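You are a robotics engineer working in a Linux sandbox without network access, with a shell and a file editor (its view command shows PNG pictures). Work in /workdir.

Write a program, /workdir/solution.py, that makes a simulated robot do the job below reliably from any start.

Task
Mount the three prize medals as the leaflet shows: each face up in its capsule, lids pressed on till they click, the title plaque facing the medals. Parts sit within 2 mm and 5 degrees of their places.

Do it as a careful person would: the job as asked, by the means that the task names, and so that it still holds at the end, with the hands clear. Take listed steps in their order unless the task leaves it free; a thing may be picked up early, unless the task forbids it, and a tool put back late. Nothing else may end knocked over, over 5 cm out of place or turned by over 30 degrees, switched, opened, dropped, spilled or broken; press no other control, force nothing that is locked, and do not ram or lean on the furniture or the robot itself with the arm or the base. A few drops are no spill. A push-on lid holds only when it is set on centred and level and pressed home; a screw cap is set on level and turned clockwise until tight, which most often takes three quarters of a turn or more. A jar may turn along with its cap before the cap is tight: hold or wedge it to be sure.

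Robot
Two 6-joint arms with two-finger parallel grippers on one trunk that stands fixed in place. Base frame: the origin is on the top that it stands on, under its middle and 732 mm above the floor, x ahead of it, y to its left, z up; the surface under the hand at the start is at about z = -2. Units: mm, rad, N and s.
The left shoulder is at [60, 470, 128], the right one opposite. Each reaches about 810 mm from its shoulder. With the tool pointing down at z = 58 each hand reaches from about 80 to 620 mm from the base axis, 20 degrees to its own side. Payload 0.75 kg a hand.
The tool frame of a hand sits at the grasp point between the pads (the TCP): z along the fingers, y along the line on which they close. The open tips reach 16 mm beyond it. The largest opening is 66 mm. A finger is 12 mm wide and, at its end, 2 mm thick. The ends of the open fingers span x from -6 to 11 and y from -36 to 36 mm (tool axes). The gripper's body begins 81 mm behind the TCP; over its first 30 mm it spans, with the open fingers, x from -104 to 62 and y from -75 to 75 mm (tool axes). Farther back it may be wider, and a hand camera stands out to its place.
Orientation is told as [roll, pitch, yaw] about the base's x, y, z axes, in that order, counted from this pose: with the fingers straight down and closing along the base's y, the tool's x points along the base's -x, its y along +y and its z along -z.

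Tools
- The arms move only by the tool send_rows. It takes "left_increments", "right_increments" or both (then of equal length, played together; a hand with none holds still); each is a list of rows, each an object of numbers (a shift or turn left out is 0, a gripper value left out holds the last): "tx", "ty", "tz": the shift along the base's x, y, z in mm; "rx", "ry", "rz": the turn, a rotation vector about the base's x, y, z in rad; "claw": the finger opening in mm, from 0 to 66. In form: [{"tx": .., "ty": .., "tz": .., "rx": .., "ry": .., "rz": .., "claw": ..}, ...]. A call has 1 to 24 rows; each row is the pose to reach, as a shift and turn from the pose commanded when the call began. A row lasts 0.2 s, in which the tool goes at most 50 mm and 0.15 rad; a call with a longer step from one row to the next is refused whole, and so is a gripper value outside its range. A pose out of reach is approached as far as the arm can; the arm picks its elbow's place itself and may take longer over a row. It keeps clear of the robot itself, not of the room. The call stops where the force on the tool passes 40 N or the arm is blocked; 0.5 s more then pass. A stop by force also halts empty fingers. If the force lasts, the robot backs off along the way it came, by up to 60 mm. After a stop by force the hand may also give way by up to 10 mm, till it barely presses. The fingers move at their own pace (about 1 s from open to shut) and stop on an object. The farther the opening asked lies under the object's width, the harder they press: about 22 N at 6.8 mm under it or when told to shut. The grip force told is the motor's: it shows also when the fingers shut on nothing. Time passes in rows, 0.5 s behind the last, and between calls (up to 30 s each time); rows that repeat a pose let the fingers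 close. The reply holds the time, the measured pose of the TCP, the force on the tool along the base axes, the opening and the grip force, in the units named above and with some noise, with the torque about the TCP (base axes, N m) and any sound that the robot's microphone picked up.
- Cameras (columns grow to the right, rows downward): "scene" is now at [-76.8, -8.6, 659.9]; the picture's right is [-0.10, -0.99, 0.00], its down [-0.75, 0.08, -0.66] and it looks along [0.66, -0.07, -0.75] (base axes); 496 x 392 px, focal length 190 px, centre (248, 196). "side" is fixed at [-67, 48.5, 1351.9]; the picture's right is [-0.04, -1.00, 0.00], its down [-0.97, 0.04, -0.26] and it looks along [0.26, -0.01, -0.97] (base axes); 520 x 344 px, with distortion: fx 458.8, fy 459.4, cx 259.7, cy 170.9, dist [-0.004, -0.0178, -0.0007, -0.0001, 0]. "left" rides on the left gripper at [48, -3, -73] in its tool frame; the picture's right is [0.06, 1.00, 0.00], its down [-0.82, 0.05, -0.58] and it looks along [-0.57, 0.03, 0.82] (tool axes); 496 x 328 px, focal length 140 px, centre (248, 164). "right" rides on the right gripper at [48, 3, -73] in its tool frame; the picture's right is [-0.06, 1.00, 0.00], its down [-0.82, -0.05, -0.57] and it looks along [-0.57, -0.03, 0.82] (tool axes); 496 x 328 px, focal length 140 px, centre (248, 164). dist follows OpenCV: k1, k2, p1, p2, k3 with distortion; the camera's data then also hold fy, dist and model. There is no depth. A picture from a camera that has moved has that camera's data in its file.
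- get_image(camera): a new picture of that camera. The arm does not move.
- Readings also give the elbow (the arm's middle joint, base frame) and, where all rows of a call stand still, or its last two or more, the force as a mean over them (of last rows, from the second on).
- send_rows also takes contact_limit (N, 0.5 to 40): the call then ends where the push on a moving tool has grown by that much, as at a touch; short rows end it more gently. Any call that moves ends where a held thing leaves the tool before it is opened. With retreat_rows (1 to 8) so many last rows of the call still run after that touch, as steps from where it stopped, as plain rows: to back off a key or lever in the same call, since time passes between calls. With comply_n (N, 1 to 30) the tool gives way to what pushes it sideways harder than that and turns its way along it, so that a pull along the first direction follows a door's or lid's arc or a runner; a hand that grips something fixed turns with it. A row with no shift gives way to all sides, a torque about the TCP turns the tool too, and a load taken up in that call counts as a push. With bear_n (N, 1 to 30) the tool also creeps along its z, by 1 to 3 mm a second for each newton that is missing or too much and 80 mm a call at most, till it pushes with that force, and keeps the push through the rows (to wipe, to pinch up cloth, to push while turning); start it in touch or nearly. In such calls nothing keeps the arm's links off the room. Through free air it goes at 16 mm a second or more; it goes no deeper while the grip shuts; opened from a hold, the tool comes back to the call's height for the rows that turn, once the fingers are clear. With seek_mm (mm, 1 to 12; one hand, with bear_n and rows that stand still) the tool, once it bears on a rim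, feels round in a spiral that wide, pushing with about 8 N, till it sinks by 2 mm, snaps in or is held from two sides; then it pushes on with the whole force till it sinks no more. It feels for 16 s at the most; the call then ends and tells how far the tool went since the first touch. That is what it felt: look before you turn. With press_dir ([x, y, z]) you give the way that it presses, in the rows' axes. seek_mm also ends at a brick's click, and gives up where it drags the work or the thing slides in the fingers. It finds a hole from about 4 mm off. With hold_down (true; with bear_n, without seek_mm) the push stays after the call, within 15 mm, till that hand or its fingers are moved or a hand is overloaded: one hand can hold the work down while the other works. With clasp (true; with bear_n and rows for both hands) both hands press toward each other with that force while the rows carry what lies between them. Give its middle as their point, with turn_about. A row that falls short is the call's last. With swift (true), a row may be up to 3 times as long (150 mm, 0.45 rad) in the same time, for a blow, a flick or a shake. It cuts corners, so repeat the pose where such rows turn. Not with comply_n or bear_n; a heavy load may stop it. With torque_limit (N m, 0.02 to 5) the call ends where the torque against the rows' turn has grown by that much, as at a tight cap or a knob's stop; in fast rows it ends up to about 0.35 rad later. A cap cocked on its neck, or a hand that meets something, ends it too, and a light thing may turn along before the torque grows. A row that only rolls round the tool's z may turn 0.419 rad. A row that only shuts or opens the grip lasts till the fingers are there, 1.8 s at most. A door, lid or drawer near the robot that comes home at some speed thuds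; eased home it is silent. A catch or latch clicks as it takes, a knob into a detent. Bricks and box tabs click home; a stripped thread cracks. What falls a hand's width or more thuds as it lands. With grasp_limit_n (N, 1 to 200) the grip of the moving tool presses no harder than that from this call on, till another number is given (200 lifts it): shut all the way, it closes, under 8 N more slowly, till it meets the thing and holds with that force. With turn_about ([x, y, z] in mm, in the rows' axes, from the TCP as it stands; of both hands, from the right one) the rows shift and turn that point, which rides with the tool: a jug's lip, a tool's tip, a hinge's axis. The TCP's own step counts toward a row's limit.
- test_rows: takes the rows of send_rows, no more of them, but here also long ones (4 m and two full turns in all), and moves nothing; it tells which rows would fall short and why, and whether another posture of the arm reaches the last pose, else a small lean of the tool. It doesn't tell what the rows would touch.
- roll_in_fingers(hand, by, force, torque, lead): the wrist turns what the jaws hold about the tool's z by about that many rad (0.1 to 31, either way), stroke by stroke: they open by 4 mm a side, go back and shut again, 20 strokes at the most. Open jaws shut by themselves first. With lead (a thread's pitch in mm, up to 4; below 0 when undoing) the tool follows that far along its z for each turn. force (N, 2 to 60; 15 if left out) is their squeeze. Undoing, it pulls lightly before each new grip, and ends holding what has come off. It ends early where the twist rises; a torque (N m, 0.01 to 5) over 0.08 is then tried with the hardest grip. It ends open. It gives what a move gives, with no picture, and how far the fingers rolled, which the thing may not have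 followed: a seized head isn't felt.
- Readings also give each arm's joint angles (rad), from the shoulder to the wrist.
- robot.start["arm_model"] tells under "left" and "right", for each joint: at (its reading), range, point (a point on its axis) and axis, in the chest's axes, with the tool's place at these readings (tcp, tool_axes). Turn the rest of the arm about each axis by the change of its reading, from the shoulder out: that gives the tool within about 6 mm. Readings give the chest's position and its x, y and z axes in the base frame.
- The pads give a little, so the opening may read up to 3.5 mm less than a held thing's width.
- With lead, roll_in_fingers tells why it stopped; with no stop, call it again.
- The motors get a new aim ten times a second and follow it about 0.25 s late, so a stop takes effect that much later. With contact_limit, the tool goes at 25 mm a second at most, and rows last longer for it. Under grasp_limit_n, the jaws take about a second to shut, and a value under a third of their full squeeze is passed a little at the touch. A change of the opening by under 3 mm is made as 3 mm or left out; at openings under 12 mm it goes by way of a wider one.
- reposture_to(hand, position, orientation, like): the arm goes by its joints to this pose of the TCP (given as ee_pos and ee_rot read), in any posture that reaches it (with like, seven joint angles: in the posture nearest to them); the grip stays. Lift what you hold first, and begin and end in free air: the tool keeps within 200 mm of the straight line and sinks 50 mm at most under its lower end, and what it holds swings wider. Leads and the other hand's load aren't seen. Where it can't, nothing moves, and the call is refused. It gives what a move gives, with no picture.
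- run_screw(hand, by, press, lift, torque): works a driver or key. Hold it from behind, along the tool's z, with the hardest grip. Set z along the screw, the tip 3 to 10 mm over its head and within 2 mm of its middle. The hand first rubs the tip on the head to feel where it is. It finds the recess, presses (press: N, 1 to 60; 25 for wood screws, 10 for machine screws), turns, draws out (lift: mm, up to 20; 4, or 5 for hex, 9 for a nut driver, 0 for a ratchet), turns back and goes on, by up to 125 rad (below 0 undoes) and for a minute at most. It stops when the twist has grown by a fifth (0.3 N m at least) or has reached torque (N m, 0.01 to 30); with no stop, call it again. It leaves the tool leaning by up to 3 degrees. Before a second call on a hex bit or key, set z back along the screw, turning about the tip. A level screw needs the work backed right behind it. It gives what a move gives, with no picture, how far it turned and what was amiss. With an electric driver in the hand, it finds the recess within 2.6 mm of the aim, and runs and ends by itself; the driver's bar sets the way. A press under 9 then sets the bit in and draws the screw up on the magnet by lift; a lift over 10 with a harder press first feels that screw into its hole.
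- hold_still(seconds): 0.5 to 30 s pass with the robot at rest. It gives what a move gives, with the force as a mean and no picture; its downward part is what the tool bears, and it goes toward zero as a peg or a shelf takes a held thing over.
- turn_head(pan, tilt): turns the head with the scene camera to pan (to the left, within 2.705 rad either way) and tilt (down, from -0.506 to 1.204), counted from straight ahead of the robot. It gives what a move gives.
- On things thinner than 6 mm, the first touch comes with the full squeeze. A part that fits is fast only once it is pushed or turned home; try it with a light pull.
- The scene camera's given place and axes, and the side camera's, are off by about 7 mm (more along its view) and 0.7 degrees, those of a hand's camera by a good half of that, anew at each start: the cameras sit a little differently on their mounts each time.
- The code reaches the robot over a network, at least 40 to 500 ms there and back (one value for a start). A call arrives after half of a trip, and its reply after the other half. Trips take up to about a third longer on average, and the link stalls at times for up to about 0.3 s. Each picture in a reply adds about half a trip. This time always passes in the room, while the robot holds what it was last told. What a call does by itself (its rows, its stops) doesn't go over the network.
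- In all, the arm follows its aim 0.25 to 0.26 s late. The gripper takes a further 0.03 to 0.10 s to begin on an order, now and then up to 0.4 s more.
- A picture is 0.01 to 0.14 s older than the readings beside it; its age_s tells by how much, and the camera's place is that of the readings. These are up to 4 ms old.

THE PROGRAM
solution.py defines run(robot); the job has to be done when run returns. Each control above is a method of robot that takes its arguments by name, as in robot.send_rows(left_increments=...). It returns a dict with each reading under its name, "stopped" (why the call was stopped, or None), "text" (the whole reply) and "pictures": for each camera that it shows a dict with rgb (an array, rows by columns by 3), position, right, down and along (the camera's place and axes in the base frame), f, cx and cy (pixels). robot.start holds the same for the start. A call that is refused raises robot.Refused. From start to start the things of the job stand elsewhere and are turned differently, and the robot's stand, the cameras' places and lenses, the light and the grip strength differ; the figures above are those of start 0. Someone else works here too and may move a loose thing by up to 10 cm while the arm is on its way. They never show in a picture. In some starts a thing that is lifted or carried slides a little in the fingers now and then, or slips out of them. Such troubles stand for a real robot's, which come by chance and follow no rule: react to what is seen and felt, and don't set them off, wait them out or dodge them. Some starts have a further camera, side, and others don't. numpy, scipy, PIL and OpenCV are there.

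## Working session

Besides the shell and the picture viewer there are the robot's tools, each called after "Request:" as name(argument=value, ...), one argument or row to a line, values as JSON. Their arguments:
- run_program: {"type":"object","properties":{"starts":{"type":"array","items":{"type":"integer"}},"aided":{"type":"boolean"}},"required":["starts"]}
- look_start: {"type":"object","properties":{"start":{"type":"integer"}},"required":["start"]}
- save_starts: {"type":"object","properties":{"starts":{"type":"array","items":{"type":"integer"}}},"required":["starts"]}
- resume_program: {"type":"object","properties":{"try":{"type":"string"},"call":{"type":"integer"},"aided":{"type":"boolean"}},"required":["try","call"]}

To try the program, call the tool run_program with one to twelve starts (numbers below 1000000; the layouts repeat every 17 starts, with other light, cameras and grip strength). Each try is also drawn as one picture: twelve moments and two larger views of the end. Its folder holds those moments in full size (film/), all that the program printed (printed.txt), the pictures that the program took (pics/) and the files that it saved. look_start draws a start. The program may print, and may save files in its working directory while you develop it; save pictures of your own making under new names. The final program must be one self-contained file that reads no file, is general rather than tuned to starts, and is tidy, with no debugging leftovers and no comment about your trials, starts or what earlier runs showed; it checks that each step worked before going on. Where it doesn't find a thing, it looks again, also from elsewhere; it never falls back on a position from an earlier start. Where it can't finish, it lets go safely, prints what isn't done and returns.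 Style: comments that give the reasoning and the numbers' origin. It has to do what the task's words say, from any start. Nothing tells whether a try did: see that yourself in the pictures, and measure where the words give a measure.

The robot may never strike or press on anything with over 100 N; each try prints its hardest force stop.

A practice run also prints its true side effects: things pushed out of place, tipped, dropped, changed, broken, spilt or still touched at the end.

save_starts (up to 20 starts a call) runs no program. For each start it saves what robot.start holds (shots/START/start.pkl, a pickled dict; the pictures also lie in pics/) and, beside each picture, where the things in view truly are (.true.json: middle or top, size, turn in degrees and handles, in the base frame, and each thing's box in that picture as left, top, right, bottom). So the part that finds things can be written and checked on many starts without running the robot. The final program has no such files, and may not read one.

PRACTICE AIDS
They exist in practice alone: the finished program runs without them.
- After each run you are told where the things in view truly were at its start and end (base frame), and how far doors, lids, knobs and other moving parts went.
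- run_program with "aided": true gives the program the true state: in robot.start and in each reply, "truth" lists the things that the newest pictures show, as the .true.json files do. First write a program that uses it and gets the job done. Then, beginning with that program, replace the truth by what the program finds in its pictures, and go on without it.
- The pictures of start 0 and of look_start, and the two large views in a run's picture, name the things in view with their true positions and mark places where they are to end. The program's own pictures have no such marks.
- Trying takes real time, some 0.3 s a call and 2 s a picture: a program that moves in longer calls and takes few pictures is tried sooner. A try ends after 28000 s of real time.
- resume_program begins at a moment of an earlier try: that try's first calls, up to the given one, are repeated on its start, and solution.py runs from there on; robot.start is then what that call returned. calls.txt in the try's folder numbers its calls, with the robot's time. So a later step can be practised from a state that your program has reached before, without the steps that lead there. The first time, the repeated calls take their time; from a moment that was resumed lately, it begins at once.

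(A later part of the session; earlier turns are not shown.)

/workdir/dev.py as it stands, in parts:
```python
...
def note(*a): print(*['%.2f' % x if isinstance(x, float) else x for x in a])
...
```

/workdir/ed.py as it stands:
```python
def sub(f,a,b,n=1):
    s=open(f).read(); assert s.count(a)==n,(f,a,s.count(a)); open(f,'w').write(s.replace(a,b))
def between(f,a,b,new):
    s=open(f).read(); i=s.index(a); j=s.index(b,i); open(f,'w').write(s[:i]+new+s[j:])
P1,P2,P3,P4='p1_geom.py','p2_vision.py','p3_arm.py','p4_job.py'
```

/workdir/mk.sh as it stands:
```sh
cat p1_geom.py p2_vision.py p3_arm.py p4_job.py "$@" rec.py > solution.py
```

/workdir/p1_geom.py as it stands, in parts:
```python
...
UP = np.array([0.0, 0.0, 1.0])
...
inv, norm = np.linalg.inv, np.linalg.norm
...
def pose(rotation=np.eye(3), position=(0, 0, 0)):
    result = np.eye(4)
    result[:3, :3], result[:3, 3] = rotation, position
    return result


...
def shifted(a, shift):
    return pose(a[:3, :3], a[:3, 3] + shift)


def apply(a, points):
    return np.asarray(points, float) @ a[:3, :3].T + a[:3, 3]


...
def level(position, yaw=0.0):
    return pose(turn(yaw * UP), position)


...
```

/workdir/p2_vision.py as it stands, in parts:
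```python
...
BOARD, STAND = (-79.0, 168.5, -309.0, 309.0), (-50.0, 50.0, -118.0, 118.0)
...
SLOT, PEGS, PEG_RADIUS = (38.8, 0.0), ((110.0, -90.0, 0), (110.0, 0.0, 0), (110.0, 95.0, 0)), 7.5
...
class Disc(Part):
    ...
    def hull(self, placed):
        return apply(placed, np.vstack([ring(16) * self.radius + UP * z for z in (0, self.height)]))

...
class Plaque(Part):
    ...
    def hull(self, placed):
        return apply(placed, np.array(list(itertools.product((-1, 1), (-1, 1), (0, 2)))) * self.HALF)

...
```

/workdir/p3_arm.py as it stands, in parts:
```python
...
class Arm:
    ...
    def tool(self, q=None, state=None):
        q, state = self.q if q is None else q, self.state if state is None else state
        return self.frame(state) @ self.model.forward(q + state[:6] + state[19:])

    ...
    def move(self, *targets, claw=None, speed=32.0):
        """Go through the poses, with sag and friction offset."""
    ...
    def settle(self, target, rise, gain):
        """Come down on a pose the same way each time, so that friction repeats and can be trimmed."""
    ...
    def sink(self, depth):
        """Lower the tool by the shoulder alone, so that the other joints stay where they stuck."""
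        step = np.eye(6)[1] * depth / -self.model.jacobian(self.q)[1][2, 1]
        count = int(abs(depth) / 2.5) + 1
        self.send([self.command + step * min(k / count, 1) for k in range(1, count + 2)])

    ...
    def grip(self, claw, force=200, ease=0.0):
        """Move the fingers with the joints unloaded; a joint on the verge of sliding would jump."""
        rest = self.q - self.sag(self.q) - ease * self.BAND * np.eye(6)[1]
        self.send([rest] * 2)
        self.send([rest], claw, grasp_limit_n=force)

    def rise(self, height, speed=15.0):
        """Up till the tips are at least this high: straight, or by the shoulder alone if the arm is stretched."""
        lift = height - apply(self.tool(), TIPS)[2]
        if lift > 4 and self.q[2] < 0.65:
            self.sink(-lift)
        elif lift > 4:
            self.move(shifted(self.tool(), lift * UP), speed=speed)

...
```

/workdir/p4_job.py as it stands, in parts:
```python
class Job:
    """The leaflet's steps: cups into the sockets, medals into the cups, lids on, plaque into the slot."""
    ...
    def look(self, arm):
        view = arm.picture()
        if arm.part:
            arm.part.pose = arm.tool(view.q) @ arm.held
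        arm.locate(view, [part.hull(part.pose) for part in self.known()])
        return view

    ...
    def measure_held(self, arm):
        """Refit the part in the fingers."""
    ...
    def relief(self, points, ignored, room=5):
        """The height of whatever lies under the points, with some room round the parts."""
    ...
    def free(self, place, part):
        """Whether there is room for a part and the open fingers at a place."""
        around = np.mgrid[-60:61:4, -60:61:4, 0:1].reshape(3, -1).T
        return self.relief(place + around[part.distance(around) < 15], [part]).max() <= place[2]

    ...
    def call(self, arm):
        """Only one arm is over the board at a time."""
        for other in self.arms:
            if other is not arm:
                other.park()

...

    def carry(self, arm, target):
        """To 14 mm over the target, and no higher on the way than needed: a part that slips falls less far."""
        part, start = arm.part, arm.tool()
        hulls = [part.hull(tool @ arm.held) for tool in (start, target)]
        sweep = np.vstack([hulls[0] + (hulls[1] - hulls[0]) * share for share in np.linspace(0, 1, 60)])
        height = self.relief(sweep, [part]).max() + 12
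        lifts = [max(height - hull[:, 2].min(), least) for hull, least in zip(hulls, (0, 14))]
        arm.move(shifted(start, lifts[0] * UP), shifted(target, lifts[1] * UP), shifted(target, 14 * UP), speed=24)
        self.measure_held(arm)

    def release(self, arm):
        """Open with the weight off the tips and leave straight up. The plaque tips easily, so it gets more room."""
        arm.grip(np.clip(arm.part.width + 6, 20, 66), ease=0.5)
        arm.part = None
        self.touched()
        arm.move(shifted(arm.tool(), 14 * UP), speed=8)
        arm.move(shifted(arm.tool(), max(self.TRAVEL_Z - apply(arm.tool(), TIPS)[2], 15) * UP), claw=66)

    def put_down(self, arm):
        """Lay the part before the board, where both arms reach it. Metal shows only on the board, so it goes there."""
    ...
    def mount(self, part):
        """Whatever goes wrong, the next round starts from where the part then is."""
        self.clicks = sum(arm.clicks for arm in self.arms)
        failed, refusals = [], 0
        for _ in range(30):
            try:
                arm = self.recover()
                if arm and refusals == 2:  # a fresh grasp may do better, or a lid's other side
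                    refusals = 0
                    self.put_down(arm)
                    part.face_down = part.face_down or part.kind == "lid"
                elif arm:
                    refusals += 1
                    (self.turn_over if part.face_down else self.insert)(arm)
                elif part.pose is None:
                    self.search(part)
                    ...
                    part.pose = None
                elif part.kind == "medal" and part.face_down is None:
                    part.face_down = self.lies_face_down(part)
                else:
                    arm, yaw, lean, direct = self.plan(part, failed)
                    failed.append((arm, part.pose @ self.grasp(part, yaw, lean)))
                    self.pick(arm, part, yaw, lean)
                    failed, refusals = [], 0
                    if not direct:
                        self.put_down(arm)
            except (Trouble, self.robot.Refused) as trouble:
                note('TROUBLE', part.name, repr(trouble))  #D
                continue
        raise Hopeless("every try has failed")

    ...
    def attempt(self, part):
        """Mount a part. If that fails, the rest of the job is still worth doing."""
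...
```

```bash
cd /workdir; python3 res.py 044; awk '/PLAN title plaque/{p=1} p' runs/044_start282/notes.txt | cut -c1-190 | head -70
```

```text
start276 432c l z16/27/26 t0/0/0 y-2 | s z16/27/26 t0/0/0 y-1 | m z16/27/26 t0/0/0 y-3 | P z15 t0 y+0
       294 TROUBLE medium lid it is not where it was')
       307 TROUBLE medium lid row 1 (right hand): the held thing left the tool; the commanded pose is now t
start277 409c l z16/27/26 t0/0/0 y-1 | s z16/27/26 t0/0/0 y+1 | m z16/27/26 t0/0/0 y-2 | P z15 t0 y+0
start278 446c l z16/28/27 t0/0/0 y-1 | s z16/28/27 t0/0/0 y-1 | m z16/28/27 t0/0/0 y+0 | P z16 t0 y+0
start279 413c l z16/28/27 t0/0/0 y+0 | s z16/28/27 t0/0/0 y+0 | m z16/28/27 t0/0/0 y+1 | P z16 t0 y+0
       316 TROUBLE medium lid it is not where it was')
start280 429c l z16/27/27 t0/0/0 y+0 | s z16/27/27 t0/0/0 y+0 | m z16/27/27 t0/0/0 y-1 | P z15 t0 y+0
start281 450c l z16/27/26 t0/0/0 y+1 | s z16/27/26 t0/0/0 y+0 | m z16/27/26 t0/0/0 y+0 | P z15 t0 y+0
start282 596c l z16/27/27 t0/0/0 y+0 | s z16/27/27 t0/0/0 y+1 | m z16/27/27 t0/0/0 y+2 | P z-2 t36 y-2
       30 TROUBLE large cup it is not where it was')
       411 TROUBLE title plaque it has to be set down and taken anew')
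       413 TROUBLE title plaque it has to be set down and taken anew')
       435 TROUBLE title plaque row 9 (left hand): the held thing left the tool; the commanded pose is now 
       487 TROUBLE title plaque where no hand gets to, it may be a chance match')
       508 TROUBLE title plaque where no hand gets to, it may be a chance match')
       528 TROUBLE title plaque where no hand gets to, it may be a chance match')
       548 TROUBLE title plaque where no hand gets to, it may be a chance match')
       568 TROUBLE title plaque where no hand gets to, it may be a chance match')
       588 HOPELESS title plaque Hopeless('neither hand can take it')
start283 505c l z16/27/26 t0/0/0 y+2 | s z16/27/26 t0/0/0 y+1 | m z16/27/26 t0/0/0 y-1 | P z15 t0 y+0
       151 TROUBLE large medal row 12 (right hand): the held thing left the tool; the commanded pose is now
       181 TROUBLE large medal a finger lands on something')
start284 407c l z16/27/26 t0/0/0 y+0 | s z16/27/26 t0/0/0 y+1 | m z16/27/26 t0/0/0 y+0 | P z15 t0 y+0
start285 434c l z16/27/26 t0/0/0 y+0 | s z16/27/26 t0/0/0 y-2 | m z16/27/26 t0/0/0 y+0 | P z15 t0 y+0
       267 TROUBLE small lid it is not where it was')
start286 419c l z16/27/26 t0/0/0 y+1 | s z16/27/26 t0/0/0 y-1 | m z16/27/26 t0/0/0 y+2 | P z15 t0 y+1
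       30 TROUBLE large cup it is not where it was')
start287 458c l z16/28/27 t0/0/0 y+0 | s z16/28/27 t0/0/0 y+0 | m z16/28/27 t0/0/0 y+1 | P z16 t0 y+0
       55 TROUBLE small cup it is not where it was')
396 PLAN title plaque 0.25 left yaw -89.91 lean 0.00 direct True
398   free fit [131.9 214.5  -0. ] 0.28 0.90
398   measure 0.95 19 at [131.8 214.5  -0. ] t0.1 TRUE [132.5 215.3  -0.6] t0 y0 [(0, 0), (58, 58)]
401   free fit [132.4 215.   -0. ] 0.68 0.70
401   measure 0.80 16 at [132.1 215.   -0. ] t0.1 TRUE [132.5 215.3  -0.6] t0 y0 [(0, 0), (41, 41)]
403   pre [ 0.2  0.  -0. ] 0.65 err [-0.5  0.   1.6] miss [-0.2  1.5  2.  -1.  -6.3 -4.6] trim [-0.3 -1.2  2.5 -1.1 -1.3 -1.1]
405   pre [ 0.  0. -0.] 0.70 err [-0.3  0.5  0.1] miss [-0.2  0.3 -0.8  2.3 -2.   0.3] trim [-0.5 -1.   2.   0.3 -2.5 -0.9]
407   grip 3.20 jump [-0.5 -0.2 -0.1]
409   held [ 2.5  0.  35.5] d [-0.5 -0.  -0. ] True at [131.3 214.9  23.4] t0.1 TRUE [131.5 216.4  23.4] t1 y0 [(0, 0), (22, 22)]
411   held [ 2.5  0.  35.5] d [0. 0. 0.] False at [64.6  5.6 47.2] t6.2 TRUE [64.8  6.4 42.5] t6 y0 [(12, 12), (13, 17)]
411 TROUBLE title plaque Trouble('it has to be set down and taken anew')
413   held [ 2.5  0.  35.5] d [0. 0. 0.] False at [64.7  5.5 46.9] t6.2 TRUE [64.7  6.4 42.5] t6 y1 [(12, 12), (13, 17)]
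413 TROUBLE title plaque Trouble('it has to be set down and taken anew')
415   held [ 2.5  0.  35.5] d [0. 0. 0.] False at [ 70.  -75.5  14.9] t0.3 TRUE [ 70.9 -74.7  10.4] t0 y1 [(7, 7), (10, 13)]
417   held [ 2.5  0.  35.5] d [0. 0. 0.] False at [ 70.7 -74.7   4.9] t0.1 TRUE [ 70.9 -74.6   0.4] t0 y1 [(7, 7), (7, 10)]
423   free fit [ 71.7 -74.6  -0. ] 0.56 0.95
423   measure 0.95 19 at [ 71.6 -74.6  -0. ] t0.1 TRUE [ 70.9 -74.6  -0.6] t0 y1 [(10, 10), (30, 31)]
423 PLAN title plaque 0.27 left yaw -90.24 lean 0.12 direct True
425   free fit [ 71.7 -74.5  -0. ] 0.09 0.95
425   measure 0.95 19 at [ 71.7 -74.5  -0. ] t0.0 TRUE [ 70.9 -74.6  -0.6] t0 y1 [(9, 9), (32, 32)]
428   free fit [ 72.1 -74.2  -0. ] 0.52 0.90
428   measure 0.70 14 at [ 71.9 -74.2  -0. ] t0.0 TRUE [ 70.9 -74.6  -0.6] t0 y1 [(7, 7), (17, 17)]
430   pre [-0.2  0.  -0. ] 0.75 err [ 0.3 -1.3 -0.7] miss [-1.6 -2.8  2.8  0.4  0.4 -3.7] trim [-1.6  1.5 -2.1  3.   1.8 -4.9]
432   grip 3.20 jump [ 0.2  0.5 -0. ]
434   held [ 6.8 -0.  34.5] d [-0.2  0.   0. ] True at [ 71.4 -72.9  19.4] t0.6 TRUE [ 70.9 -73.5  19.4] t1 y1 [(7, 7), (12, 12)]
435    !! send_rows None stopped in row 9 (left hand): the held thing left the tool; the commanded pose is now the measured one
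435 TROUBLE title plaque Trouble('the arm stopped: stopped in row 9 (left hand): the held thing left the tool; the commanded pose is now the measured one')
487 found title plaque 0.19 0.60 at [182.9 172.4 -14. ] t0.0 TRUE [ 56.8 -20.1  -1.6] t36 y-2
487 TROUBLE title plaque Trouble('where no hand gets to, it may be a chance match')
508 found title plaque 0.20 0.50 at [182.6 -87.3 -14. ] t0.0 TRUE [ 56.8 -20.1  -1.6] t36 y-2
508 TROUBLE title plaque Trouble('where no hand gets to, it may be a chance match')
528 found title plaque 0.23 0.55 at [182.6  74.9 -14. ] t0.0 TRUE [ 56.8 -20.1  -1.6] t36 y-2
528 TROUBLE title plaque Trouble('where no hand gets to, it may be a chance match')
548 found title plaque 0.24 0.50 at [182.3  62.5 -14. ] t0.0 TRUE [ 56.8 -20.1  -1.6] t36 y-2
548 TROUBLE title plaque Trouble('where no hand gets to, it may be a chance match')
568 found title plaque 0.20 0.60 at [183.  -72.3 -14. ] t0.0 TRUE [ 56.8 -20.1  -1.6] t36 y-2
568 TROUBLE title plaque Trouble('where no hand gets to, it may be a chance match')
588 found title plaque 0.24 0.50 at [184.2  58.7 -14. ] t0.0 TRUE [ 56.8 -20.1  -1.6] t36 y-2
588 HOPELESS title plaque Hopeless('neither hand can take it')
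591   verify 0.95 [ 0.5 -0.2 -0.8] at [-9.9 -0.2 15.2] t1.6 TRUE [-10.4  -0.8  15.9] t0 [(55, 57), (32, 32)]
593   verify 0.98 [-0.4  1.1 -0.9] at [-10.8  77.1  15.1] t1.4 TRUE [-10.9  76.3  15.9] t0 [(65, 67), (40, 40)]
595   verify 0.91 [-0.4 -0.4  0.1] at [-10.8 -78.4  16.1] t0.5 TRUE [-11.3 -78.7  15.9] t0 [(48, 49), (28, 28)]
596 END real 1344.34 cpu 114.70
```

```bash
cd /workdir && mkdir -p old/v14b && cp p?_*.py old/v14b/ && cat > u9.py <<'E'
from ed import *
between(P4,'''    def carry(self, arm, target):''','''    def release(self, arm):''','''    def carry(self, arm, target, over=14, speed=24):
        """To so many mm over the target, and no higher on the way than needed: a part that slips falls less far."""
        part, start = arm.part, arm.tool()
        hulls = [part.hull(tool @ arm.held) for tool in (start, target)]
        sweep = np.vstack([hulls[0] + (hulls[1] - hulls[0]) * share for share in np.linspace(0, 1, 60)])
        height = self.relief(sweep, [part]).max() + min(over, 12)
        lifts = [max(height - hull[:, 2].min(), least) for hull, least in zip(hulls, (0, over))]
        arm.move(shifted(start, lifts[0] * UP), shifted(target, lifts[1] * UP), shifted(target, over * UP), speed=speed)
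        self.measure_held(arm)

    def skim(self, arm):
        """Take the plaque behind its slot, close over the bare board between stand and pegs.

        Lying flat it cannot be set up again. So it goes end first, and sideways only at
        under 50 mm/s, at which it would not topple over its 4 mm foot if it were dropped.
        """
        lane = (STAND[1] + PEGS[0][0] - PEG_RADIUS) / 2
        for y, speed in ((arm.part.pose[1, 3], 8), (0, 24)):
            if self.free(np.array([lane, y, 0]), arm.part):
                self.carry(arm, level((lane, y, 0)) @ inv(arm.held), 6, speed)

''')
sub(P4,'''                if arm and refusals == 2:  # a fresh grasp may do better, or a lid's other side''','''                if arm and (refusals == 2 or part.askew):  # a fresh grasp may do better, or a lid's other side''')
sub(P4,'''                    if not direct:
                        self.put_down(arm)
''','''                    if not direct:
                        self.put_down(arm)
                    elif part.kind == "plaque":
                        self.skim(arm)
''')
sub(P2,'''        return apply(placed, np.array(list(itertools.product((-1, 1), (-1, 1), (0, 2)))) * self.HALF)''','''        return apply(placed, np.array(list(itertools.product((-1, 1), np.linspace(-1, 1, 9), (0, 2)))) * self.HALF)''')
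E
python3 u9.py; sed -n '/def carry/,/def put_down/p' p4_job.py | head -40
cat > t_cyc.py <<'E'


def _all3(self):
    """plaque only: mount it, take it out, stand it far out on the left, and again"""
    p = self.parts[-1]
    for other in self.parts[:3]: self.attempt(other)
    for cycle in range(6):
        self.attempt(p)
        note('CYCLE', cycle, p.seated)
        if not p.seated or cycle == 5: return
        p.seated, p.fell = False, False
        arm = self.arms[0]
        try:
            self.call(arm); arm.rise(72)
            grasp = self.grasp(p, -np.pi / 2, 0.1)
            arm.move(shifted(p.pose @ grasp, 25 * UP), claw=18)
            self.look(arm); arm.trim[:] = 0
            arm.settle(shifted(p.pose @ grasp, 16 * UP), 8, 1.0); arm.settle(p.pose @ grasp, 16, 0.6)
            arm.part, arm.held, arm.grip_yaw = p, inv(arm.tool()) @ p.pose, -np.pi / 2
            arm.grip(0, 200)
            note('BACK')
            arm.move(shifted(arm.tool(), 14 * UP), speed=8)
            self.carry(arm, level((76, 0, 0)) @ inv(arm.held), 5, 8)
            self.carry(arm, level((76, 215, 0)) @ inv(arm.held), 6, 30)
            self.carry(arm, level((103, 215, 0)) @ inv(arm.held), 4, 10)
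            arm.sink(p.hull(p.pose)[:, 2].min() + 1.5)
            self.release(arm); p.pose = level((103, 215, 0))
            note('FORTH')
        except Trouble as t:
            note('TROUBLE on the way back', repr(t))
Job.mount_all = _all3
E
./mk.sh t_cyc.py; for r in runs/0[234]*; do n=$(grep -c "held thing left" $r/notes.txt 2>/dev/null); [ "${n:-0}" -ge 2 ] && echo -n "$(basename $r):$((n/2)) "; done
```

```text
    def carry(self, arm, target, over=14, speed=24):
        """To so many mm over the target, and no higher on the way than needed: a part that slips falls less far."""
        part, start = arm.part, arm.tool()
        hulls = [part.hull(tool @ arm.held) for tool in (start, target)]
        sweep = np.vstack([hulls[0] + (hulls[1] - hulls[0]) * share for share in np.linspace(0, 1, 60)])
        height = self.relief(sweep, [part]).max() + min(over, 12)
        lifts = [max(height - hull[:, 2].min(), least) for hull, least in zip(hulls, (0, over))]
        arm.move(shifted(start, lifts[0] * UP), shifted(target, lifts[1] * UP), shifted(target, over * UP), speed=speed)
        self.measure_held(arm)

    def skim(self, arm):
        """Take the plaque behind its slot, close over the bare board between stand and pegs.

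        Lying flat it cannot be set up again. So it goes end first, and sideways only at
        under 50 mm/s, at which it would not topple over its 4 mm foot if it were dropped.
        """
        lane = (STAND[1] + PEGS[0][0] - PEG_RADIUS) / 2
        for y, speed in ((arm.part.pose[1, 3], 8), (0, 24)):
            if self.free(np.array([lane, y, 0]), arm.part):
                self.carry(arm, level((lane, y, 0)) @ inv(arm.held), 6, speed)

    def release(self, arm):
        """Open with the weight off the tips and leave straight up. The plaque tips easily, so it gets more room."""
        arm.grip(np.clip(arm.part.width + 6, 20, 66), ease=0.5)
        arm.part = None
        self.touched()
        arm.move(shifted(arm.tool(), 14 * UP), speed=8)
        arm.move(shifted(arm.tool(), max(self.TRAVEL_Z - apply(arm.tool(), TIPS)[2], 15) * UP), claw=66)

    def put_down(self, arm):
023_start103:2 023_start106:1 023_start107:1 023_start109:1 023_start111:1 024_start113:1 024_start114:1 024_start116:2 024_start120:2 024_start121:1 025_start128:1 025_start130:1 026_start141:1 026_start144:1 027_start146:1 027_start150:2 027_start153:2 027_start155:1 028_start149:2 030_start150:1 030_start153:1 030_start161:4 030_start165:1 031_start161:1 031_start165:1 031_start172:1 031_start173:1 031_start174:2 031_start175:1 032_start180:3 032_start182:1 033_start186:1 033_start187:2 034_start189:2 034_start194:2 037_start207:1 037_start208:1 037_start211:1 038_start213:1 038_start218:1 038_start226:2 040_start240:1 042_start257:1 043_start273:2 043_start274:2 044_start276:1 044_start282:1 044_start283:1 
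```

Request:
run_program(
  starts=[282,114,120,161,180,153,150,116],
  aided=true,
)

```text
start 282: the program ran to its end; ended at 605 s after 373 calls; force stops 0; side effects: none; picture: runs/045_start282/film.png
truly, at the start (base frame, mm): small capsule cup middle [249.0, 387.0, 22.0], turned 82.0 degrees; bronze prize medal middle [372.0, 84.0, 25.0], turned -88.0 degrees; large capsule cup middle [211.0, 243.0, 22.0], turned 112.0 degrees; gold prize medal middle [376.0, -6.0, 25.0], turned -88.0 degrees; medium capsule cup middle [322.0, 411.0, 15.0], turned -175.0 degrees; silver prize medal middle [369.0, 179.0, 25.0], turned -88.0 degrees; title plaque middle [387.0, 300.0, 29.0], turned -88.0 degrees; small capsule lid middle [367.0, -105.0, 18.0], turned -51.0 degrees; large capsule lid middle [242.0, -220.0, 18.0], turned -170.0 degrees; medium capsule lid middle [185.0, -103.0, 16.0], turned 69.0 degrees; numbering press knob middle [315.0, -493.0, 74.0], turned to -0.0 degrees (shut 0.0, open 18.0); numbering press middle [319.0, -493.0, 42.0], turned -88.0 degrees; sleeve heat sealer bar middle [568.0, 437.0, 96.0], turned to -0.0 degrees (shut 0.0, open 24.0); postcard bundle middle [617.0, -497.0, 54.0], turned -107.0 degrees; postcard bundle middle [606.0, -487.0, 32.0], turned -81.0 degrees; postage printer print key middle [573.0, -273.0, 130.0], slid to -0.0 (shut 0.0, open 3.0)
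truly, at the end (base frame, mm): small capsule cup middle [265.0, 153.0, 38.0], turned 46.0 degrees; bronze prize medal middle [378.0, 86.0, 25.0], turned -88.0 degrees; large capsule cup middle [267.0, 77.0, 38.0], turned 74.0 degrees; gold prize medal middle [376.0, -6.0, 25.0], turned -88.0 degrees; medium capsule cup middle [269.0, -1.0, 38.0], turned 89.0 degrees; silver prize medal middle [369.0, 179.0, 25.0], turned -88.0 degrees; title plaque middle [350.0, 73.0, 23.0], turned -85.0 degrees; small capsule lid middle [367.0, -105.0, 18.0], turned -51.0 degrees; large capsule lid middle [242.0, -220.0, 18.0], turned -170.0 degrees; medium capsule lid middle [185.0, -103.0, 16.0], turned 69.0 degrees; numbering press knob middle [315.0, -493.0, 74.0], turned to -0.0 degrees (shut 0.0, open 18.0); numbering press middle [319.0, -493.0, 42.0], turned -88.0 degrees; library seal press lever middle [249.0, 655.0, 132.0], turned to -0.0 degrees (shut 0.0, open 26.0); library seal press seal die middle [276.0, 656.0, 58.0], slid to -0.0 (shut 0.0, open 16.0); sleeve heat sealer bar middle [568.0, 437.0, 96.0], turned to -0.0 degrees (shut 0.0, open 24.0); library seal press middle [276.0, 656.0, 49.0], turned -88.0 degrees
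truly, parts that move: numbering press knob turns from 0 (shut) to 18 (open) degrees: -0 at the start, -0 to -0 on the way, -0 at the end; sleeve heat sealer bar turns from 0 (shut) to 24 (open) degrees: -0 at the start, -0 to -0 on the way, -0 at the end; postage printer print key slides from 0 (shut) to 3 (open) mm: -0 at the start, -0 to -0 on the way, -0 at the end; library seal press lever turns from 0 (shut) to 26 (open) degrees: -0 at the start, -0 to -0 on the way, -0 at the end; library seal press seal die slides from 0 (shut) to 16 (open) mm: -0 at the start, -0 to -0 on the way, -0 at the end
title plaque: neither hand can take it
Not done: large medal, small medal, medium medal, large lid, small lid, medium lid, large capsule, small capsule, medium capsule, title plaque

start 114: the program ran to its end; ended at 842 s after 505 calls; force stops 0; side effects: none; picture: runs/045_start114/film.png
truly, at the start (base frame, mm): small capsule cup middle [180.0, 273.0, 8.0], turned 28.0 degrees; bronze prize medal middle [352.0, -71.0, 25.0], turned -95.0 degrees; large capsule cup middle [315.0, 251.0, 19.0], turned -45.0 degrees; gold prize medal middle [345.0, -160.0, 25.0], turned -95.0 degrees; medium capsule cup middle [327.0, 161.0, 22.0], turned -59.0 degrees; silver prize medal middle [360.0, 24.0, 25.0], turned -95.0 degrees; title plaque middle [393.0, 142.0, 29.0], turned -95.0 degrees; small capsule lid middle [324.0, -307.0, 18.0], turned 79.0 degrees; large capsule lid middle [144.0, -329.0, 18.0], turned -40.0 degrees; medium capsule lid middle [239.0, -227.0, 18.0], turned 80.0 degrees; medal stand middle [243.0, -61.0, 26.0], turned -95.0 degrees; medal board middle [287.0, -65.0, 11.0], turned -95.0 degrees; medal leaflet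 middle [563.0, -157.0, 132.0], turned -95.0 degrees; library seal press lever middle [299.0, 511.0, 132.0], turned to -0.0 degrees (shut 0.0, open 26.0); sleeve heat sealer bar middle [590.0, 256.0, 96.0], turned to -0.0 degrees (shut 0.0, open 24.0); library seal press seal die middle [326.0, 509.0, 58.0], slid to -0.0 (shut 0.0, open 16.0)
truly, at the end (base frame, mm): small capsule cup middle [238.0, 17.0, 38.0], turned 19.0 degrees; bronze prize medal middle [352.0, -70.0, 25.0], turned -95.0 degrees; large capsule cup middle [232.0, -59.0, 38.0], turned -163.0 degrees; gold prize medal middle [345.0, -160.0, 25.0], turned -95.0 degrees; medium capsule cup middle [226.0, -138.0, 38.0], turned -126.0 degrees; silver prize medal middle [360.0, 24.0, 25.0], turned -95.0 degrees; title plaque middle [281.0, -63.0, 45.0], turned -95.0 degrees; small capsule lid middle [324.0, -307.0, 18.0], turned 79.0 degrees; large capsule lid middle [144.0, -329.0, 18.0], turned -40.0 degrees; medium capsule lid middle [239.0, -226.0, 18.0], turned 80.0 degrees; library seal press lever middle [299.0, 511.0, 132.0], turned to -0.0 degrees (shut 0.0, open 26.0); library seal press seal die middle [326.0, 509.0, 58.0], slid to -0.0 (shut 0.0, open 16.0); library seal press middle [326.0, 509.0, 49.0], turned -95.0 degrees; postage printer print key middle [507.0, -450.0, 129.0], slid to -0.0 (shut 0.0, open 3.0); numbering press knob middle [224.0, -637.0, 74.0], turned to -0.0 degrees (shut 0.0, open 18.0); postage printer middle [520.0, -451.0, 62.0], turned -95.0 degrees
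truly, parts that move: library seal press lever turns from 0 (shut) to 26 (open) degrees: -0 at the start, -0 to -0 on the way, -0 at the end; sleeve heat sealer bar turns from 0 (shut) to 24 (open) degrees: -0 at the start, -0 to -0 on the way, -0 at the end; library seal press seal die slides from 0 (shut) to 16 (open) mm: -0 at the start, -0 to -0 on the way, -0 at the end; hole punch lever turns from 0 (shut) to 20 (open) degrees: -0 at the start, -0 to -0 on the way, -0 at the end; postage printer print key slides from 0 (shut) to 3 (open) mm: -0 at the start, -0 to -0 on the way, -0 at the end; numbering press knob turns from 0 (shut) to 18 (open) degrees: -0 at the start, -0 to -0 on the way, -0 at the end
Not done: large medal, small medal, medium medal, large lid, small lid, medium lid, large capsule, small capsule, medium capsule

start 120: the program ran to its end; ended at 762 s after 481 calls; force stops 0; side effects: none; picture: runs/045_start120/film.png
truly, at the start (base frame, mm): small capsule cup middle [173.0, 211.0, 6.0], turned -27.0 degrees; bronze prize medal middle [371.0, -68.0, 16.0], turned -92.0 degrees; large capsule cup middle [331.0, 191.0, 13.0], turned -10.0 degrees; gold prize medal middle [368.0, -158.0, 16.0], turned -92.0 degrees; medium capsule cup middle [253.0, 256.0, 9.0], turned -89.0 degrees; silver prize medal middle [374.0, 27.0, 16.0], turned -92.0 degrees; title plaque middle [401.0, 146.0, 21.0], turned -92.0 degrees; small capsule lid middle [332.0, -234.0, 9.0], turned 131.0 degrees; large capsule lid middle [204.0, -383.0, 6.0], turned 56.0 degrees; medium capsule lid middle [170.0, -241.0, 7.0], turned 43.0 degrees; postage printer print key middle [546.0, -439.0, 121.0], slid to -0.0 (shut 0.0, open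 3.0); postage printer middle [558.0, -439.0, 53.0], turned -92.0 degrees; numbering press knob middle [273.0, -640.0, 66.0], turned to -0.0 degrees (shut 0.0, open 18.0); numbering press middle [277.0, -640.0, 34.0], turned -92.0 degrees; postcard bundle middle [574.0, -665.0, 46.0], turned -111.0 degrees; postcard bundle middle [564.0, -654.0, 24.0], turned -85.0 degrees
truly, at the end (base frame, mm): small capsule cup middle [251.0, 14.0, 29.0], turned 15.0 degrees; bronze prize medal middle [371.0, -68.0, 16.0], turned -92.0 degrees; large capsule cup middle [250.0, -62.0, 29.0], turned -36.0 degrees; gold prize medal middle [368.0, -158.0, 16.0], turned -92.0 degrees; medium capsule cup middle [248.0, -141.0, 29.0], turned -86.0 degrees; silver prize medal middle [374.0, 27.0, 16.0], turned -92.0 degrees; title plaque middle [299.0, -63.0, 37.0], turned -91.0 degrees; small capsule lid middle [332.0, -234.0, 9.0], turned 131.0 degrees; large capsule lid middle [204.0, -383.0, 6.0], turned 56.0 degrees; medium capsule lid middle [170.0, -240.0, 7.0], turned 43.0 degrees; library seal press lever middle [288.0, 510.0, 124.0], turned to -0.0 degrees (shut 0.0, open 26.0); library seal press seal die middle [315.0, 509.0, 50.0], slid to -0.0 (shut 0.0, open 16.0); library seal press middle [315.0, 509.0, 41.0], turned -92.0 degrees; numbering press knob middle [273.0, -640.0, 66.0], turned to -0.0 degrees (shut 0.0, open 18.0); postage printer print key middle [546.0, -439.0, 121.0], slid to -0.0 (shut 0.0, open 3.0); numbering press middle [277.0, -640.0, 34.0], turned -92.0 degrees
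truly, parts that move: postage printer print key slides from 0 (shut) to 3 (open) mm: -0 at the start, -0 to -0 on the way, -0 at the end; numbering press knob turns from 0 (shut) to 18 (open) degrees: -0 at the start, -0 to -0 on the way, -0 at the end; library seal press lever turns from 0 (shut) to 26 (open) degrees: -0 at the start, -0 to -0 on the way, -0 at the end; library seal press seal die slides from 0 (shut) to 16 (open) mm: -0 at the start, -0 to -0 on the way, -0 at the end; hole punch lever turns from 0 (shut) to 20 (open) degrees: -0 at the start, -0 to -0 on the way, -0 at the end; sleeve heat sealer bar turns from 0 (shut) to 24 (open) degrees: -0 at the start, -0 to -0 on the way, -0 at the end; coin counting bank zero key slides from 0 (shut) to 3 (open) mm: -0 at the start, -0 to -0 on the way, -0 at the end
Not done: large medal, small medal, medium medal, large lid, small lid, medium lid, large capsule, small capsule, medium capsule

start 161: the program ran to its end; ended at 938 s after 553 calls; force stops 0; side effects: none; picture: runs/045_start161/film.png
truly, at the start (base frame, mm): small capsule cup middle [299.0, 266.0, 21.0], turned -138.0 degrees; bronze prize medal middle [396.0, -46.0, 24.0], turned -97.0 degrees; large capsule cup middle [384.0, 256.0, 21.0], turned 108.0 degrees; gold prize medal middle [385.0, -136.0, 24.0], turned -97.0 degrees; medium capsule cup middle [221.0, 254.0, 14.0], turned -160.0 degrees; silver prize medal middle [407.0, 48.0, 24.0], turned -97.0 degrees; title plaque middle [444.0, 164.0, 28.0], turned -97.0 degrees; small capsule lid middle [369.0, -269.0, 17.0], turned 97.0 degrees; large capsule lid middle [206.0, -357.0, 11.0], turned 15.0 degrees; medium capsule lid middle [254.0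, -215.0, 17.0], turned -55.0 degrees; medal stand middle [287.0, -34.0, 25.0], turned -97.0 degrees; medal board middle [331.0, -39.0, 10.0], turned -97.0 degrees; medal leaflet middle [591.0, -79.0, 131.0], turned -92.0 degrees; library seal press lever middle [363.0, 536.0, 131.0], turned to -0.0 degrees (shut 0.0, open 26.0); library seal press seal die middle [390.0, 533.0, 57.0], slid to -0.0 (shut 0.0, open 16.0); library seal press middle [390.0, 533.0, 48.0], turned -97.0 degrees
truly, at the end (base frame, mm): small capsule cup middle [284.0, 44.0, 37.0], turned -162.0 degrees; bronze prize medal middle [396.0, -46.0, 24.0], turned -97.0 degrees; large capsule cup middle [276.0, -30.0, 37.0], turned 79.0 degrees; gold prize medal middle [385.0, -135.0, 24.0], turned -97.0 degrees; medium capsule cup middle [266.0, -109.0, 37.0], turned 129.0 degrees; silver prize medal middle [407.0, 48.0, 24.0], turned -97.0 degrees; title plaque middle [426.0, 168.0, 20.0], turned -97.0 degrees; small capsule lid middle [368.0, -268.0, 17.0], turned 97.0 degrees; large capsule lid middle [206.0, -357.0, 11.0], turned 16.0 degrees; medium capsule lid middle [254.0, -215.0, 17.0], turned -55.0 degrees; library seal press lever middle [363.0, 536.0, 131.0], turned to -0.0 degrees (shut 0.0, open 26.0); library seal press seal die middle [390.0, 533.0, 57.0], slid to -0.0 (shut 0.0, open 16.0); numbering press knob middle [249.0, -608.0, 73.0], turned to -0.0 degrees (shut 0.0, open 18.0); library seal press middle [390.0, 533.0, 48.0], turned -97.0 degrees; postage printer print key middle [538.0, -431.0, 129.0], slid to -0.0 (shut 0.0, open 3.0); numbering press middle [252.0, -609.0, 41.0], turned -97.0 degrees
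truly, parts that move: library seal press lever turns from 0 (shut) to 26 (open) degrees: -0 at the start, -0 to -0 on the way, -0 at the end; library seal press seal die slides from 0 (shut) to 16 (open) mm: -0 at the start, -0 to -0 on the way, -0 at the end; numbering press knob turns from 0 (shut) to 18 (open) degrees: -0 at the start, -0 to -0 on the way, -0 at the end; postage printer print key slides from 0 (shut) to 3 (open) mm: -0 at the start, -0 to -0 on the way, -0 at the end; sleeve heat sealer bar turns from 0 (shut) to 24 (open) degrees: -0 at the start, -0 to -0 on the way, -0 at the end; hole punch lever turns from 0 (shut) to 20 (open) degrees: -0 at the start, -0 to -0 on the way, -0 at the end
title plaque: it is not to be found
Not done: large medal, small medal, medium medal, large lid, small lid, medium lid, large capsule, small capsule, medium capsule, title plaque

start 180: the program ran to its end; ended at 452 s after 262 calls; force stops 0; side effects: none; picture: runs/045_start180/film.png
truly, at the start (base frame, mm): small capsule cup middle [249.0, 387.0, 22.0], turned 82.0 degrees; bronze prize medal middle [372.0, 84.0, 25.0], turned -88.0 degrees; large capsule cup middle [211.0, 243.0, 22.0], turned 112.0 degrees; gold prize medal middle [376.0, -6.0, 25.0], turned -88.0 degrees; medium capsule cup middle [322.0, 411.0, 15.0], turned -175.0 degrees; silver prize medal middle [369.0, 179.0, 25.0], turned -88.0 degrees; title plaque middle [387.0, 300.0, 29.0], turned -88.0 degrees; small capsule lid middle [367.0, -105.0, 18.0], turned -51.0 degrees; large capsule lid middle [242.0, -220.0, 18.0], turned -170.0 degrees; medium capsule lid middle [185.0, -103.0, 16.0], turned 69.0 degrees; numbering press knob middle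 [315.0, -493.0, 74.0], turned to -0.0 degrees (shut 0.0, open 18.0); numbering press middle [319.0, -493.0, 42.0], turned -88.0 degrees; postcard bundle middle [617.0, -497.0, 54.0], turned -107.0 degrees; postcard bundle middle [606.0, -487.0, 32.0], turned -81.0 degrees; postage printer print key middle [573.0, -273.0, 130.0], slid to -0.0 (shut 0.0, open 3.0); postcard bundle middle [611.0, -492.0, 10.0], turned -98.0 degrees
truly, at the end (base frame, mm): small capsule cup middle [267.0, 155.0, 38.0], turned 44.0 degrees; bronze prize medal middle [372.0, 84.0, 25.0], turned -88.0 degrees; large capsule cup middle [266.0, 78.0, 38.0], turned 103.0 degrees; gold prize medal middle [376.0, -6.0, 25.0], turned -88.0 degrees; medium capsule cup middle [265.0, 1.0, 38.0], turned 87.0 degrees; silver prize medal middle [369.0, 179.0, 25.0], turned -88.0 degrees; title plaque middle [314.0, 78.0, 45.0], turned -90.0 degrees; small capsule lid middle [367.0, -105.0, 18.0], turned -51.0 degrees; large capsule lid middle [242.0, -220.0, 18.0], turned -170.0 degrees; medium capsule lid middle [185.0, -103.0, 16.0], turned 69.0 degrees; numbering press knob middle [315.0, -493.0, 74.0], turned to -0.0 degrees (shut 0.0, open 18.0); numbering press middle [319.0, -493.0, 42.0], turned -88.0 degrees; library seal press lever middle [249.0, 655.0, 132.0], turned to -0.0 degrees (shut 0.0, open 26.0); library seal press seal die middle [276.0, 656.0, 58.0], slid to -0.0 (shut 0.0, open 16.0); sleeve heat sealer bar middle [568.0, 437.0, 96.0], turned to -0.0 degrees (shut 0.0, open 24.0); library seal press middle [276.0, 656.0, 49.0], turned -88.0 degrees
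truly, parts that move: numbering press knob turns from 0 (shut) to 18 (open) degrees: -0 at the start, -0 to -0 on the way, -0 at the end; postage printer print key slides from 0 (shut) to 3 (open) mm: -0 at the start, -0 to -0 on the way, -0 at the end; library seal press lever turns from 0 (shut) to 26 (open) degrees: -0 at the start, -0 to -0 on the way, -0 at the end; library seal press seal die slides from 0 (shut) to 16 (open) mm: -0 at the start, -0 to -0 on the way, -0 at the end; sleeve heat sealer bar turns from 0 (shut) to 24 (open) degrees: -0 at the start, -0 to -0 on the way, -0 at the end
title plaque: it is not to be found
Not done: large medal, small medal, medium medal, large lid, small lid, medium lid, large capsule, small capsule, medium capsule, title plaque

start 153: the program ran to its end; ended at 619 s after 407 calls; force stops 0; side effects: none; picture: runs/045_start153/film.png
truly, at the start (base frame, mm): small capsule cup middle [248.0, 296.0, 20.0], turned -15.0 degrees; bronze prize medal middle [383.0, 2.0, 23.0], turned -96.0 degrees; large capsule cup middle [267.0, 190.0, 20.0], turned -96.0 degrees; gold prize medal middle [374.0, -87.0, 23.0], turned -96.0 degrees; medium capsule cup middle [316.0, 295.0, 20.0], turned -161.0 degrees; silver prize medal middle [393.0, 97.0, 23.0], turned -96.0 degrees; title plaque middle [428.0, 214.0, 28.0], turned -96.0 degrees; small capsule lid middle [381.0, -193.0, 16.0], turned 84.0 degrees; large capsule lid middle [161.0, -301.0, 10.0], turned -45.0 degrees; medium capsule lid middle [169.0, -154.0, 13.0], turned -169.0 degrees; medal stand middle [274.0, 13.0, 25.0], turned -96.0 degrees; medal board middle [319.0, 9.0, 10.0], turned -96.0 degrees; library seal press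 lever middle [342.0, 584.0, 130.0], turned to -0.0 degrees (shut 0.0, open 26.0); library seal press seal die middle [369.0, 582.0, 56.0], slid to -0.0 (shut 0.0, open 16.0); medal leaflet middle [584.0, -15.0, 130.0], turned -100.0 degrees; library seal press middle [369.0, 582.0, 48.0], turned -96.0 degrees
truly, at the end (base frame, mm): small capsule cup middle [271.0, 92.0, 36.0], turned -31.0 degrees; bronze prize medal middle [383.0, 3.0, 23.0], turned -96.0 degrees; large capsule cup middle [263.0, 16.0, 36.0], turned -108.0 degrees; gold prize medal middle [374.0, -87.0, 23.0], turned -96.0 degrees; medium capsule cup middle [255.0, -62.0, 36.0], turned 166.0 degrees; silver prize medal middle [393.0, 97.0, 23.0], turned -96.0 degrees; title plaque middle [312.0, 12.0, 44.0], turned -96.0 degrees; small capsule lid middle [381.0, -192.0, 16.0], turned 84.0 degrees; large capsule lid middle [160.0, -301.0, 10.0], turned -45.0 degrees; medium capsule lid middle [168.0, -154.0, 13.0], turned -169.0 degrees; library seal press lever middle [342.0, 584.0, 130.0], turned to -0.0 degrees (shut 0.0, open 26.0); numbering press knob middle [244.0, -562.0, 73.0], turned to -0.0 degrees (shut 0.0, open 18.0); library seal press seal die middle [369.0, 582.0, 56.0], slid to -0.0 (shut 0.0, open 16.0); numbering press middle [248.0, -562.0, 41.0], turned -96.0 degrees; postage printer print key middle [531.0, -380.0, 128.0], slid to -0.0 (shut 0.0, open 3.0); library seal press middle [369.0, 582.0, 48.0], turned -96.0 degrees
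truly, parts that move: library seal press lever turns from 0 (shut) to 26 (open) degrees: -0 at the start, -0 to -0 on the way, -0 at the end; library seal press seal die slides from 0 (shut) to 16 (open) mm: -0 at the start, -0 to -0 on the way, -0 at the end; numbering press knob turns from 0 (shut) to 18 (open) degrees: -0 at the start, -0 to -0 on the way, -0 at the end; postage printer print key slides from 0 (shut) to 3 (open) mm: -0 at the start, -0 to -0 on the way, -0 at the end; sleeve heat sealer bar turns from 0 (shut) to 24 (open) degrees: -0 at the start, -0 to -0 on the way, -0 at the end; coin counting bank zero key slides from 0 (shut) to 3 (open) mm: -0 at the start, -0 to -0 on the way, -0 at the end
Not done: large medal, small medal, medium medal, large lid, small lid, medium lid, large capsule, small capsule, medium capsule

start 150: the program ran to its end; ended at 887 s after 508 calls; force stops 0; side effects: none; picture: runs/045_start150/film.png
truly, at the start (base frame, mm): small capsule cup middle [174.0, 216.0, 14.0], turned 161.0 degrees; bronze prize medal middle [347.0, -70.0, 24.0], turned -97.0 degrees; large capsule cup middle [263.0, 111.0, 21.0], turned 1.0 degrees; gold prize medal middle [336.0, -159.0, 24.0], turned -97.0 degrees; medium capsule cup middle [389.0, 230.0, 21.0], turned -109.0 degrees; silver prize medal middle [358.0, 24.0, 24.0], turned -97.0 degrees; title plaque middle [394.0, 141.0, 28.0], turned -97.0 degrees; small capsule lid middle [289.0, -238.0, 17.0], turned 53.0 degrees; large capsule lid middle [139.0, -255.0, 17.0], turned 18.0 degrees; medium capsule lid middle [279.0, -318.0, 17.0], turned -127.0 degrees; medal board middle [282.0, -62.0, 10.0], turned -97.0 degrees; medal stand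 middle [237.0, -57.0, 25.0], turned -97.0 degrees; medal leaflet middle [556.0, -102.0, 131.0], turned -94.0 degrees; sleeve heat sealer bar middle [594.0, 249.0, 94.0], turned to -0.0 degrees (shut 0.0, open 24.0); library seal press lever middle [313.0, 513.0, 131.0], turned to -0.0 degrees (shut 0.0, open 26.0); sleeve heat sealer middle [584.0, 250.0, 36.0], turned -97.0 degrees
truly, at the end (base frame, mm): small capsule cup middle [234.0, 23.0, 37.0], turned -144.0 degrees; bronze prize medal middle [347.0, -70.0, 24.0], turned -97.0 degrees; large capsule cup middle [226.0, -53.0, 37.0], turned -10.0 degrees; gold prize medal middle [336.0, -159.0, 24.0], turned -97.0 degrees; medium capsule cup middle [218.0, -131.0, 37.0], turned -171.0 degrees; silver prize medal middle [357.0, 25.0, 24.0], turned -97.0 degrees; title plaque middle [275.0, -59.0, 44.0], turned -96.0 degrees; small capsule lid middle [289.0, -238.0, 17.0], turned 53.0 degrees; large capsule lid middle [139.0, -255.0, 17.0], turned 18.0 degrees; medium capsule lid middle [279.0, -317.0, 17.0], turned -127.0 degrees; library seal press lever middle [313.0, 513.0, 131.0], turned to -0.0 degrees (shut 0.0, open 26.0); library seal press seal die middle [339.0, 510.0, 57.0], slid to -0.0 (shut 0.0, open 16.0); postage printer print key middle [489.0, -454.0, 128.0], slid to -0.0 (shut 0.0, open 3.0); library seal press middle [339.0, 510.0, 48.0], turned -97.0 degrees; numbering press knob middle [201.0, -632.0, 73.0], turned to -0.0 degrees (shut 0.0, open 18.0); postage printer middle [502.0, -455.0, 61.0], turned -97.0 degrees
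truly, parts that move: sleeve heat sealer bar turns from 0 (shut) to 24 (open) degrees: -0 at the start, -0 to -0 on the way, -0 at the end; library seal press lever turns from 0 (shut) to 26 (open) degrees: -0 at the start, -0 to -0 on the way, -0 at the end; library seal press seal die slides from 0 (shut) to 16 (open) mm: -0 at the start, -0 to -0 on the way, -0 at the end; postage printer print key slides from 0 (shut) to 3 (open) mm: -0 at the start, -0 to -0 on the way, -0 at the end; numbering press knob turns from 0 (shut) to 18 (open) degrees: -0 at the start, -0 to -0 on the way, -0 at the end; coin counting bank zero key slides from 0 (shut) to 3 (open) mm: -0 at the start, -0 to -0 on the way, -0 at the end; hole punch lever turns from 0 (shut) to 20 (open) degrees: -0 at the start, -0 to -0 on the way, -0 at the end
Not done: large medal, small medal, medium medal, large lid, small lid, medium lid, large capsule, small capsule, medium capsule

start 116: the program ran to its end; ended at 617 s after 344 calls; force stops 0; side effects: none; picture: runs/045_start116/film.png
truly, at the start (base frame, mm): small capsule cup middle [174.0, 216.0, 14.0], turned 161.0 degrees; bronze prize medal middle [347.0, -70.0, 24.0], turned -97.0 degrees; large capsule cup middle [263.0, 111.0, 21.0], turned 1.0 degrees; gold prize medal middle [336.0, -159.0, 24.0], turned -97.0 degrees; medium capsule cup middle [389.0, 230.0, 21.0], turned -109.0 degrees; silver prize medal middle [358.0, 24.0, 24.0], turned -97.0 degrees; title plaque middle [394.0, 141.0, 28.0], turned -97.0 degrees; small capsule lid middle [289.0, -238.0, 17.0], turned 53.0 degrees; large capsule lid middle [139.0, -255.0, 17.0], turned 18.0 degrees; medium capsule lid middle [279.0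, -318.0, 17.0], turned -127.0 degrees; medal board middle [282.0, -62.0, 10.0], turned -97.0 degrees; medal stand middle [237.0, -57.0, 25.0], turned -97.0 degrees; medal leaflet middle [556.0, -102.0, 131.0], turned -94.0 degrees; library seal press lever middle [313.0, 513.0, 131.0], turned to -0.0 degrees (shut 0.0, open 26.0); library seal press seal die middle [339.0, 510.0, 57.0], slid to -0.0 (shut 0.0, open 16.0); sleeve heat sealer bar middle [594.0, 249.0, 94.0], turned to -0.0 degrees (shut 0.0, open 24.0)
truly, at the end (base frame, mm): small capsule cup middle [249.0, 15.0, 37.0], turned -127.0 degrees; bronze prize medal middle [354.0, -71.0, 24.0], turned -90.0 degrees; large capsule cup middle [237.0, -60.0, 37.0], turned -11.0 degrees; gold prize medal middle [336.0, -159.0, 24.0], turned -97.0 degrees; medium capsule cup middle [225.0, -138.0, 37.0], turned -164.0 degrees; silver prize medal middle [358.0, 24.0, 24.0], turned -97.0 degrees; title plaque middle [329.0, -57.0, 21.0], turned -111.0 degrees; small capsule lid middle [289.0, -238.0, 17.0], turned 53.0 degrees; large capsule lid middle [139.0, -255.0, 17.0], turned 18.0 degrees; medium capsule lid middle [279.0, -318.0, 17.0], turned -127.0 degrees; library seal press lever middle [313.0, 513.0, 131.0], turned to -0.0 degrees (shut 0.0, open 26.0); library seal press seal die middle [339.0, 510.0, 57.0], slid to -0.0 (shut 0.0, open 16.0); postage printer print key middle [489.0, -454.0, 128.0], slid to -0.0 (shut 0.0, open 3.0); library seal press middle [339.0, 510.0, 48.0], turned -97.0 degrees; numbering press knob middle [201.0, -632.0, 73.0], turned to -0.0 degrees (shut 0.0, open 18.0); postage printer middle [502.0, -455.0, 61.0], turned -97.0 degrees
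truly, parts that move: library seal press lever turns from 0 (shut) to 26 (open) degrees: -0 at the start, -0 to -0 on the way, -0 at the end; library seal press seal die slides from 0 (shut) to 16 (open) mm: -0 at the start, -0 to -0 on the way, -0 at the end; sleeve heat sealer bar turns from 0 (shut) to 24 (open) degrees: -0 at the start, -0 to -0 on the way, -0 at the end; postage printer print key slides from 0 (shut) to 3 (open) mm: -0 at the start, -0 to -0 on the way, -0 at the end; numbering press knob turns from 0 (shut) to 18 (open) degrees: -0 at the start, -0 to -0 on the way, -0 at the end; hole punch lever turns from 0 (shut) to 20 (open) degrees: -0 at the start, -0 to -0 on the way, -0 at the end
title plaque: it is not to be found
Not done: large medal, small medal, medium medal, large lid, small lid, medium lid, large capsule, small capsule, medium capsule, title plaque
```

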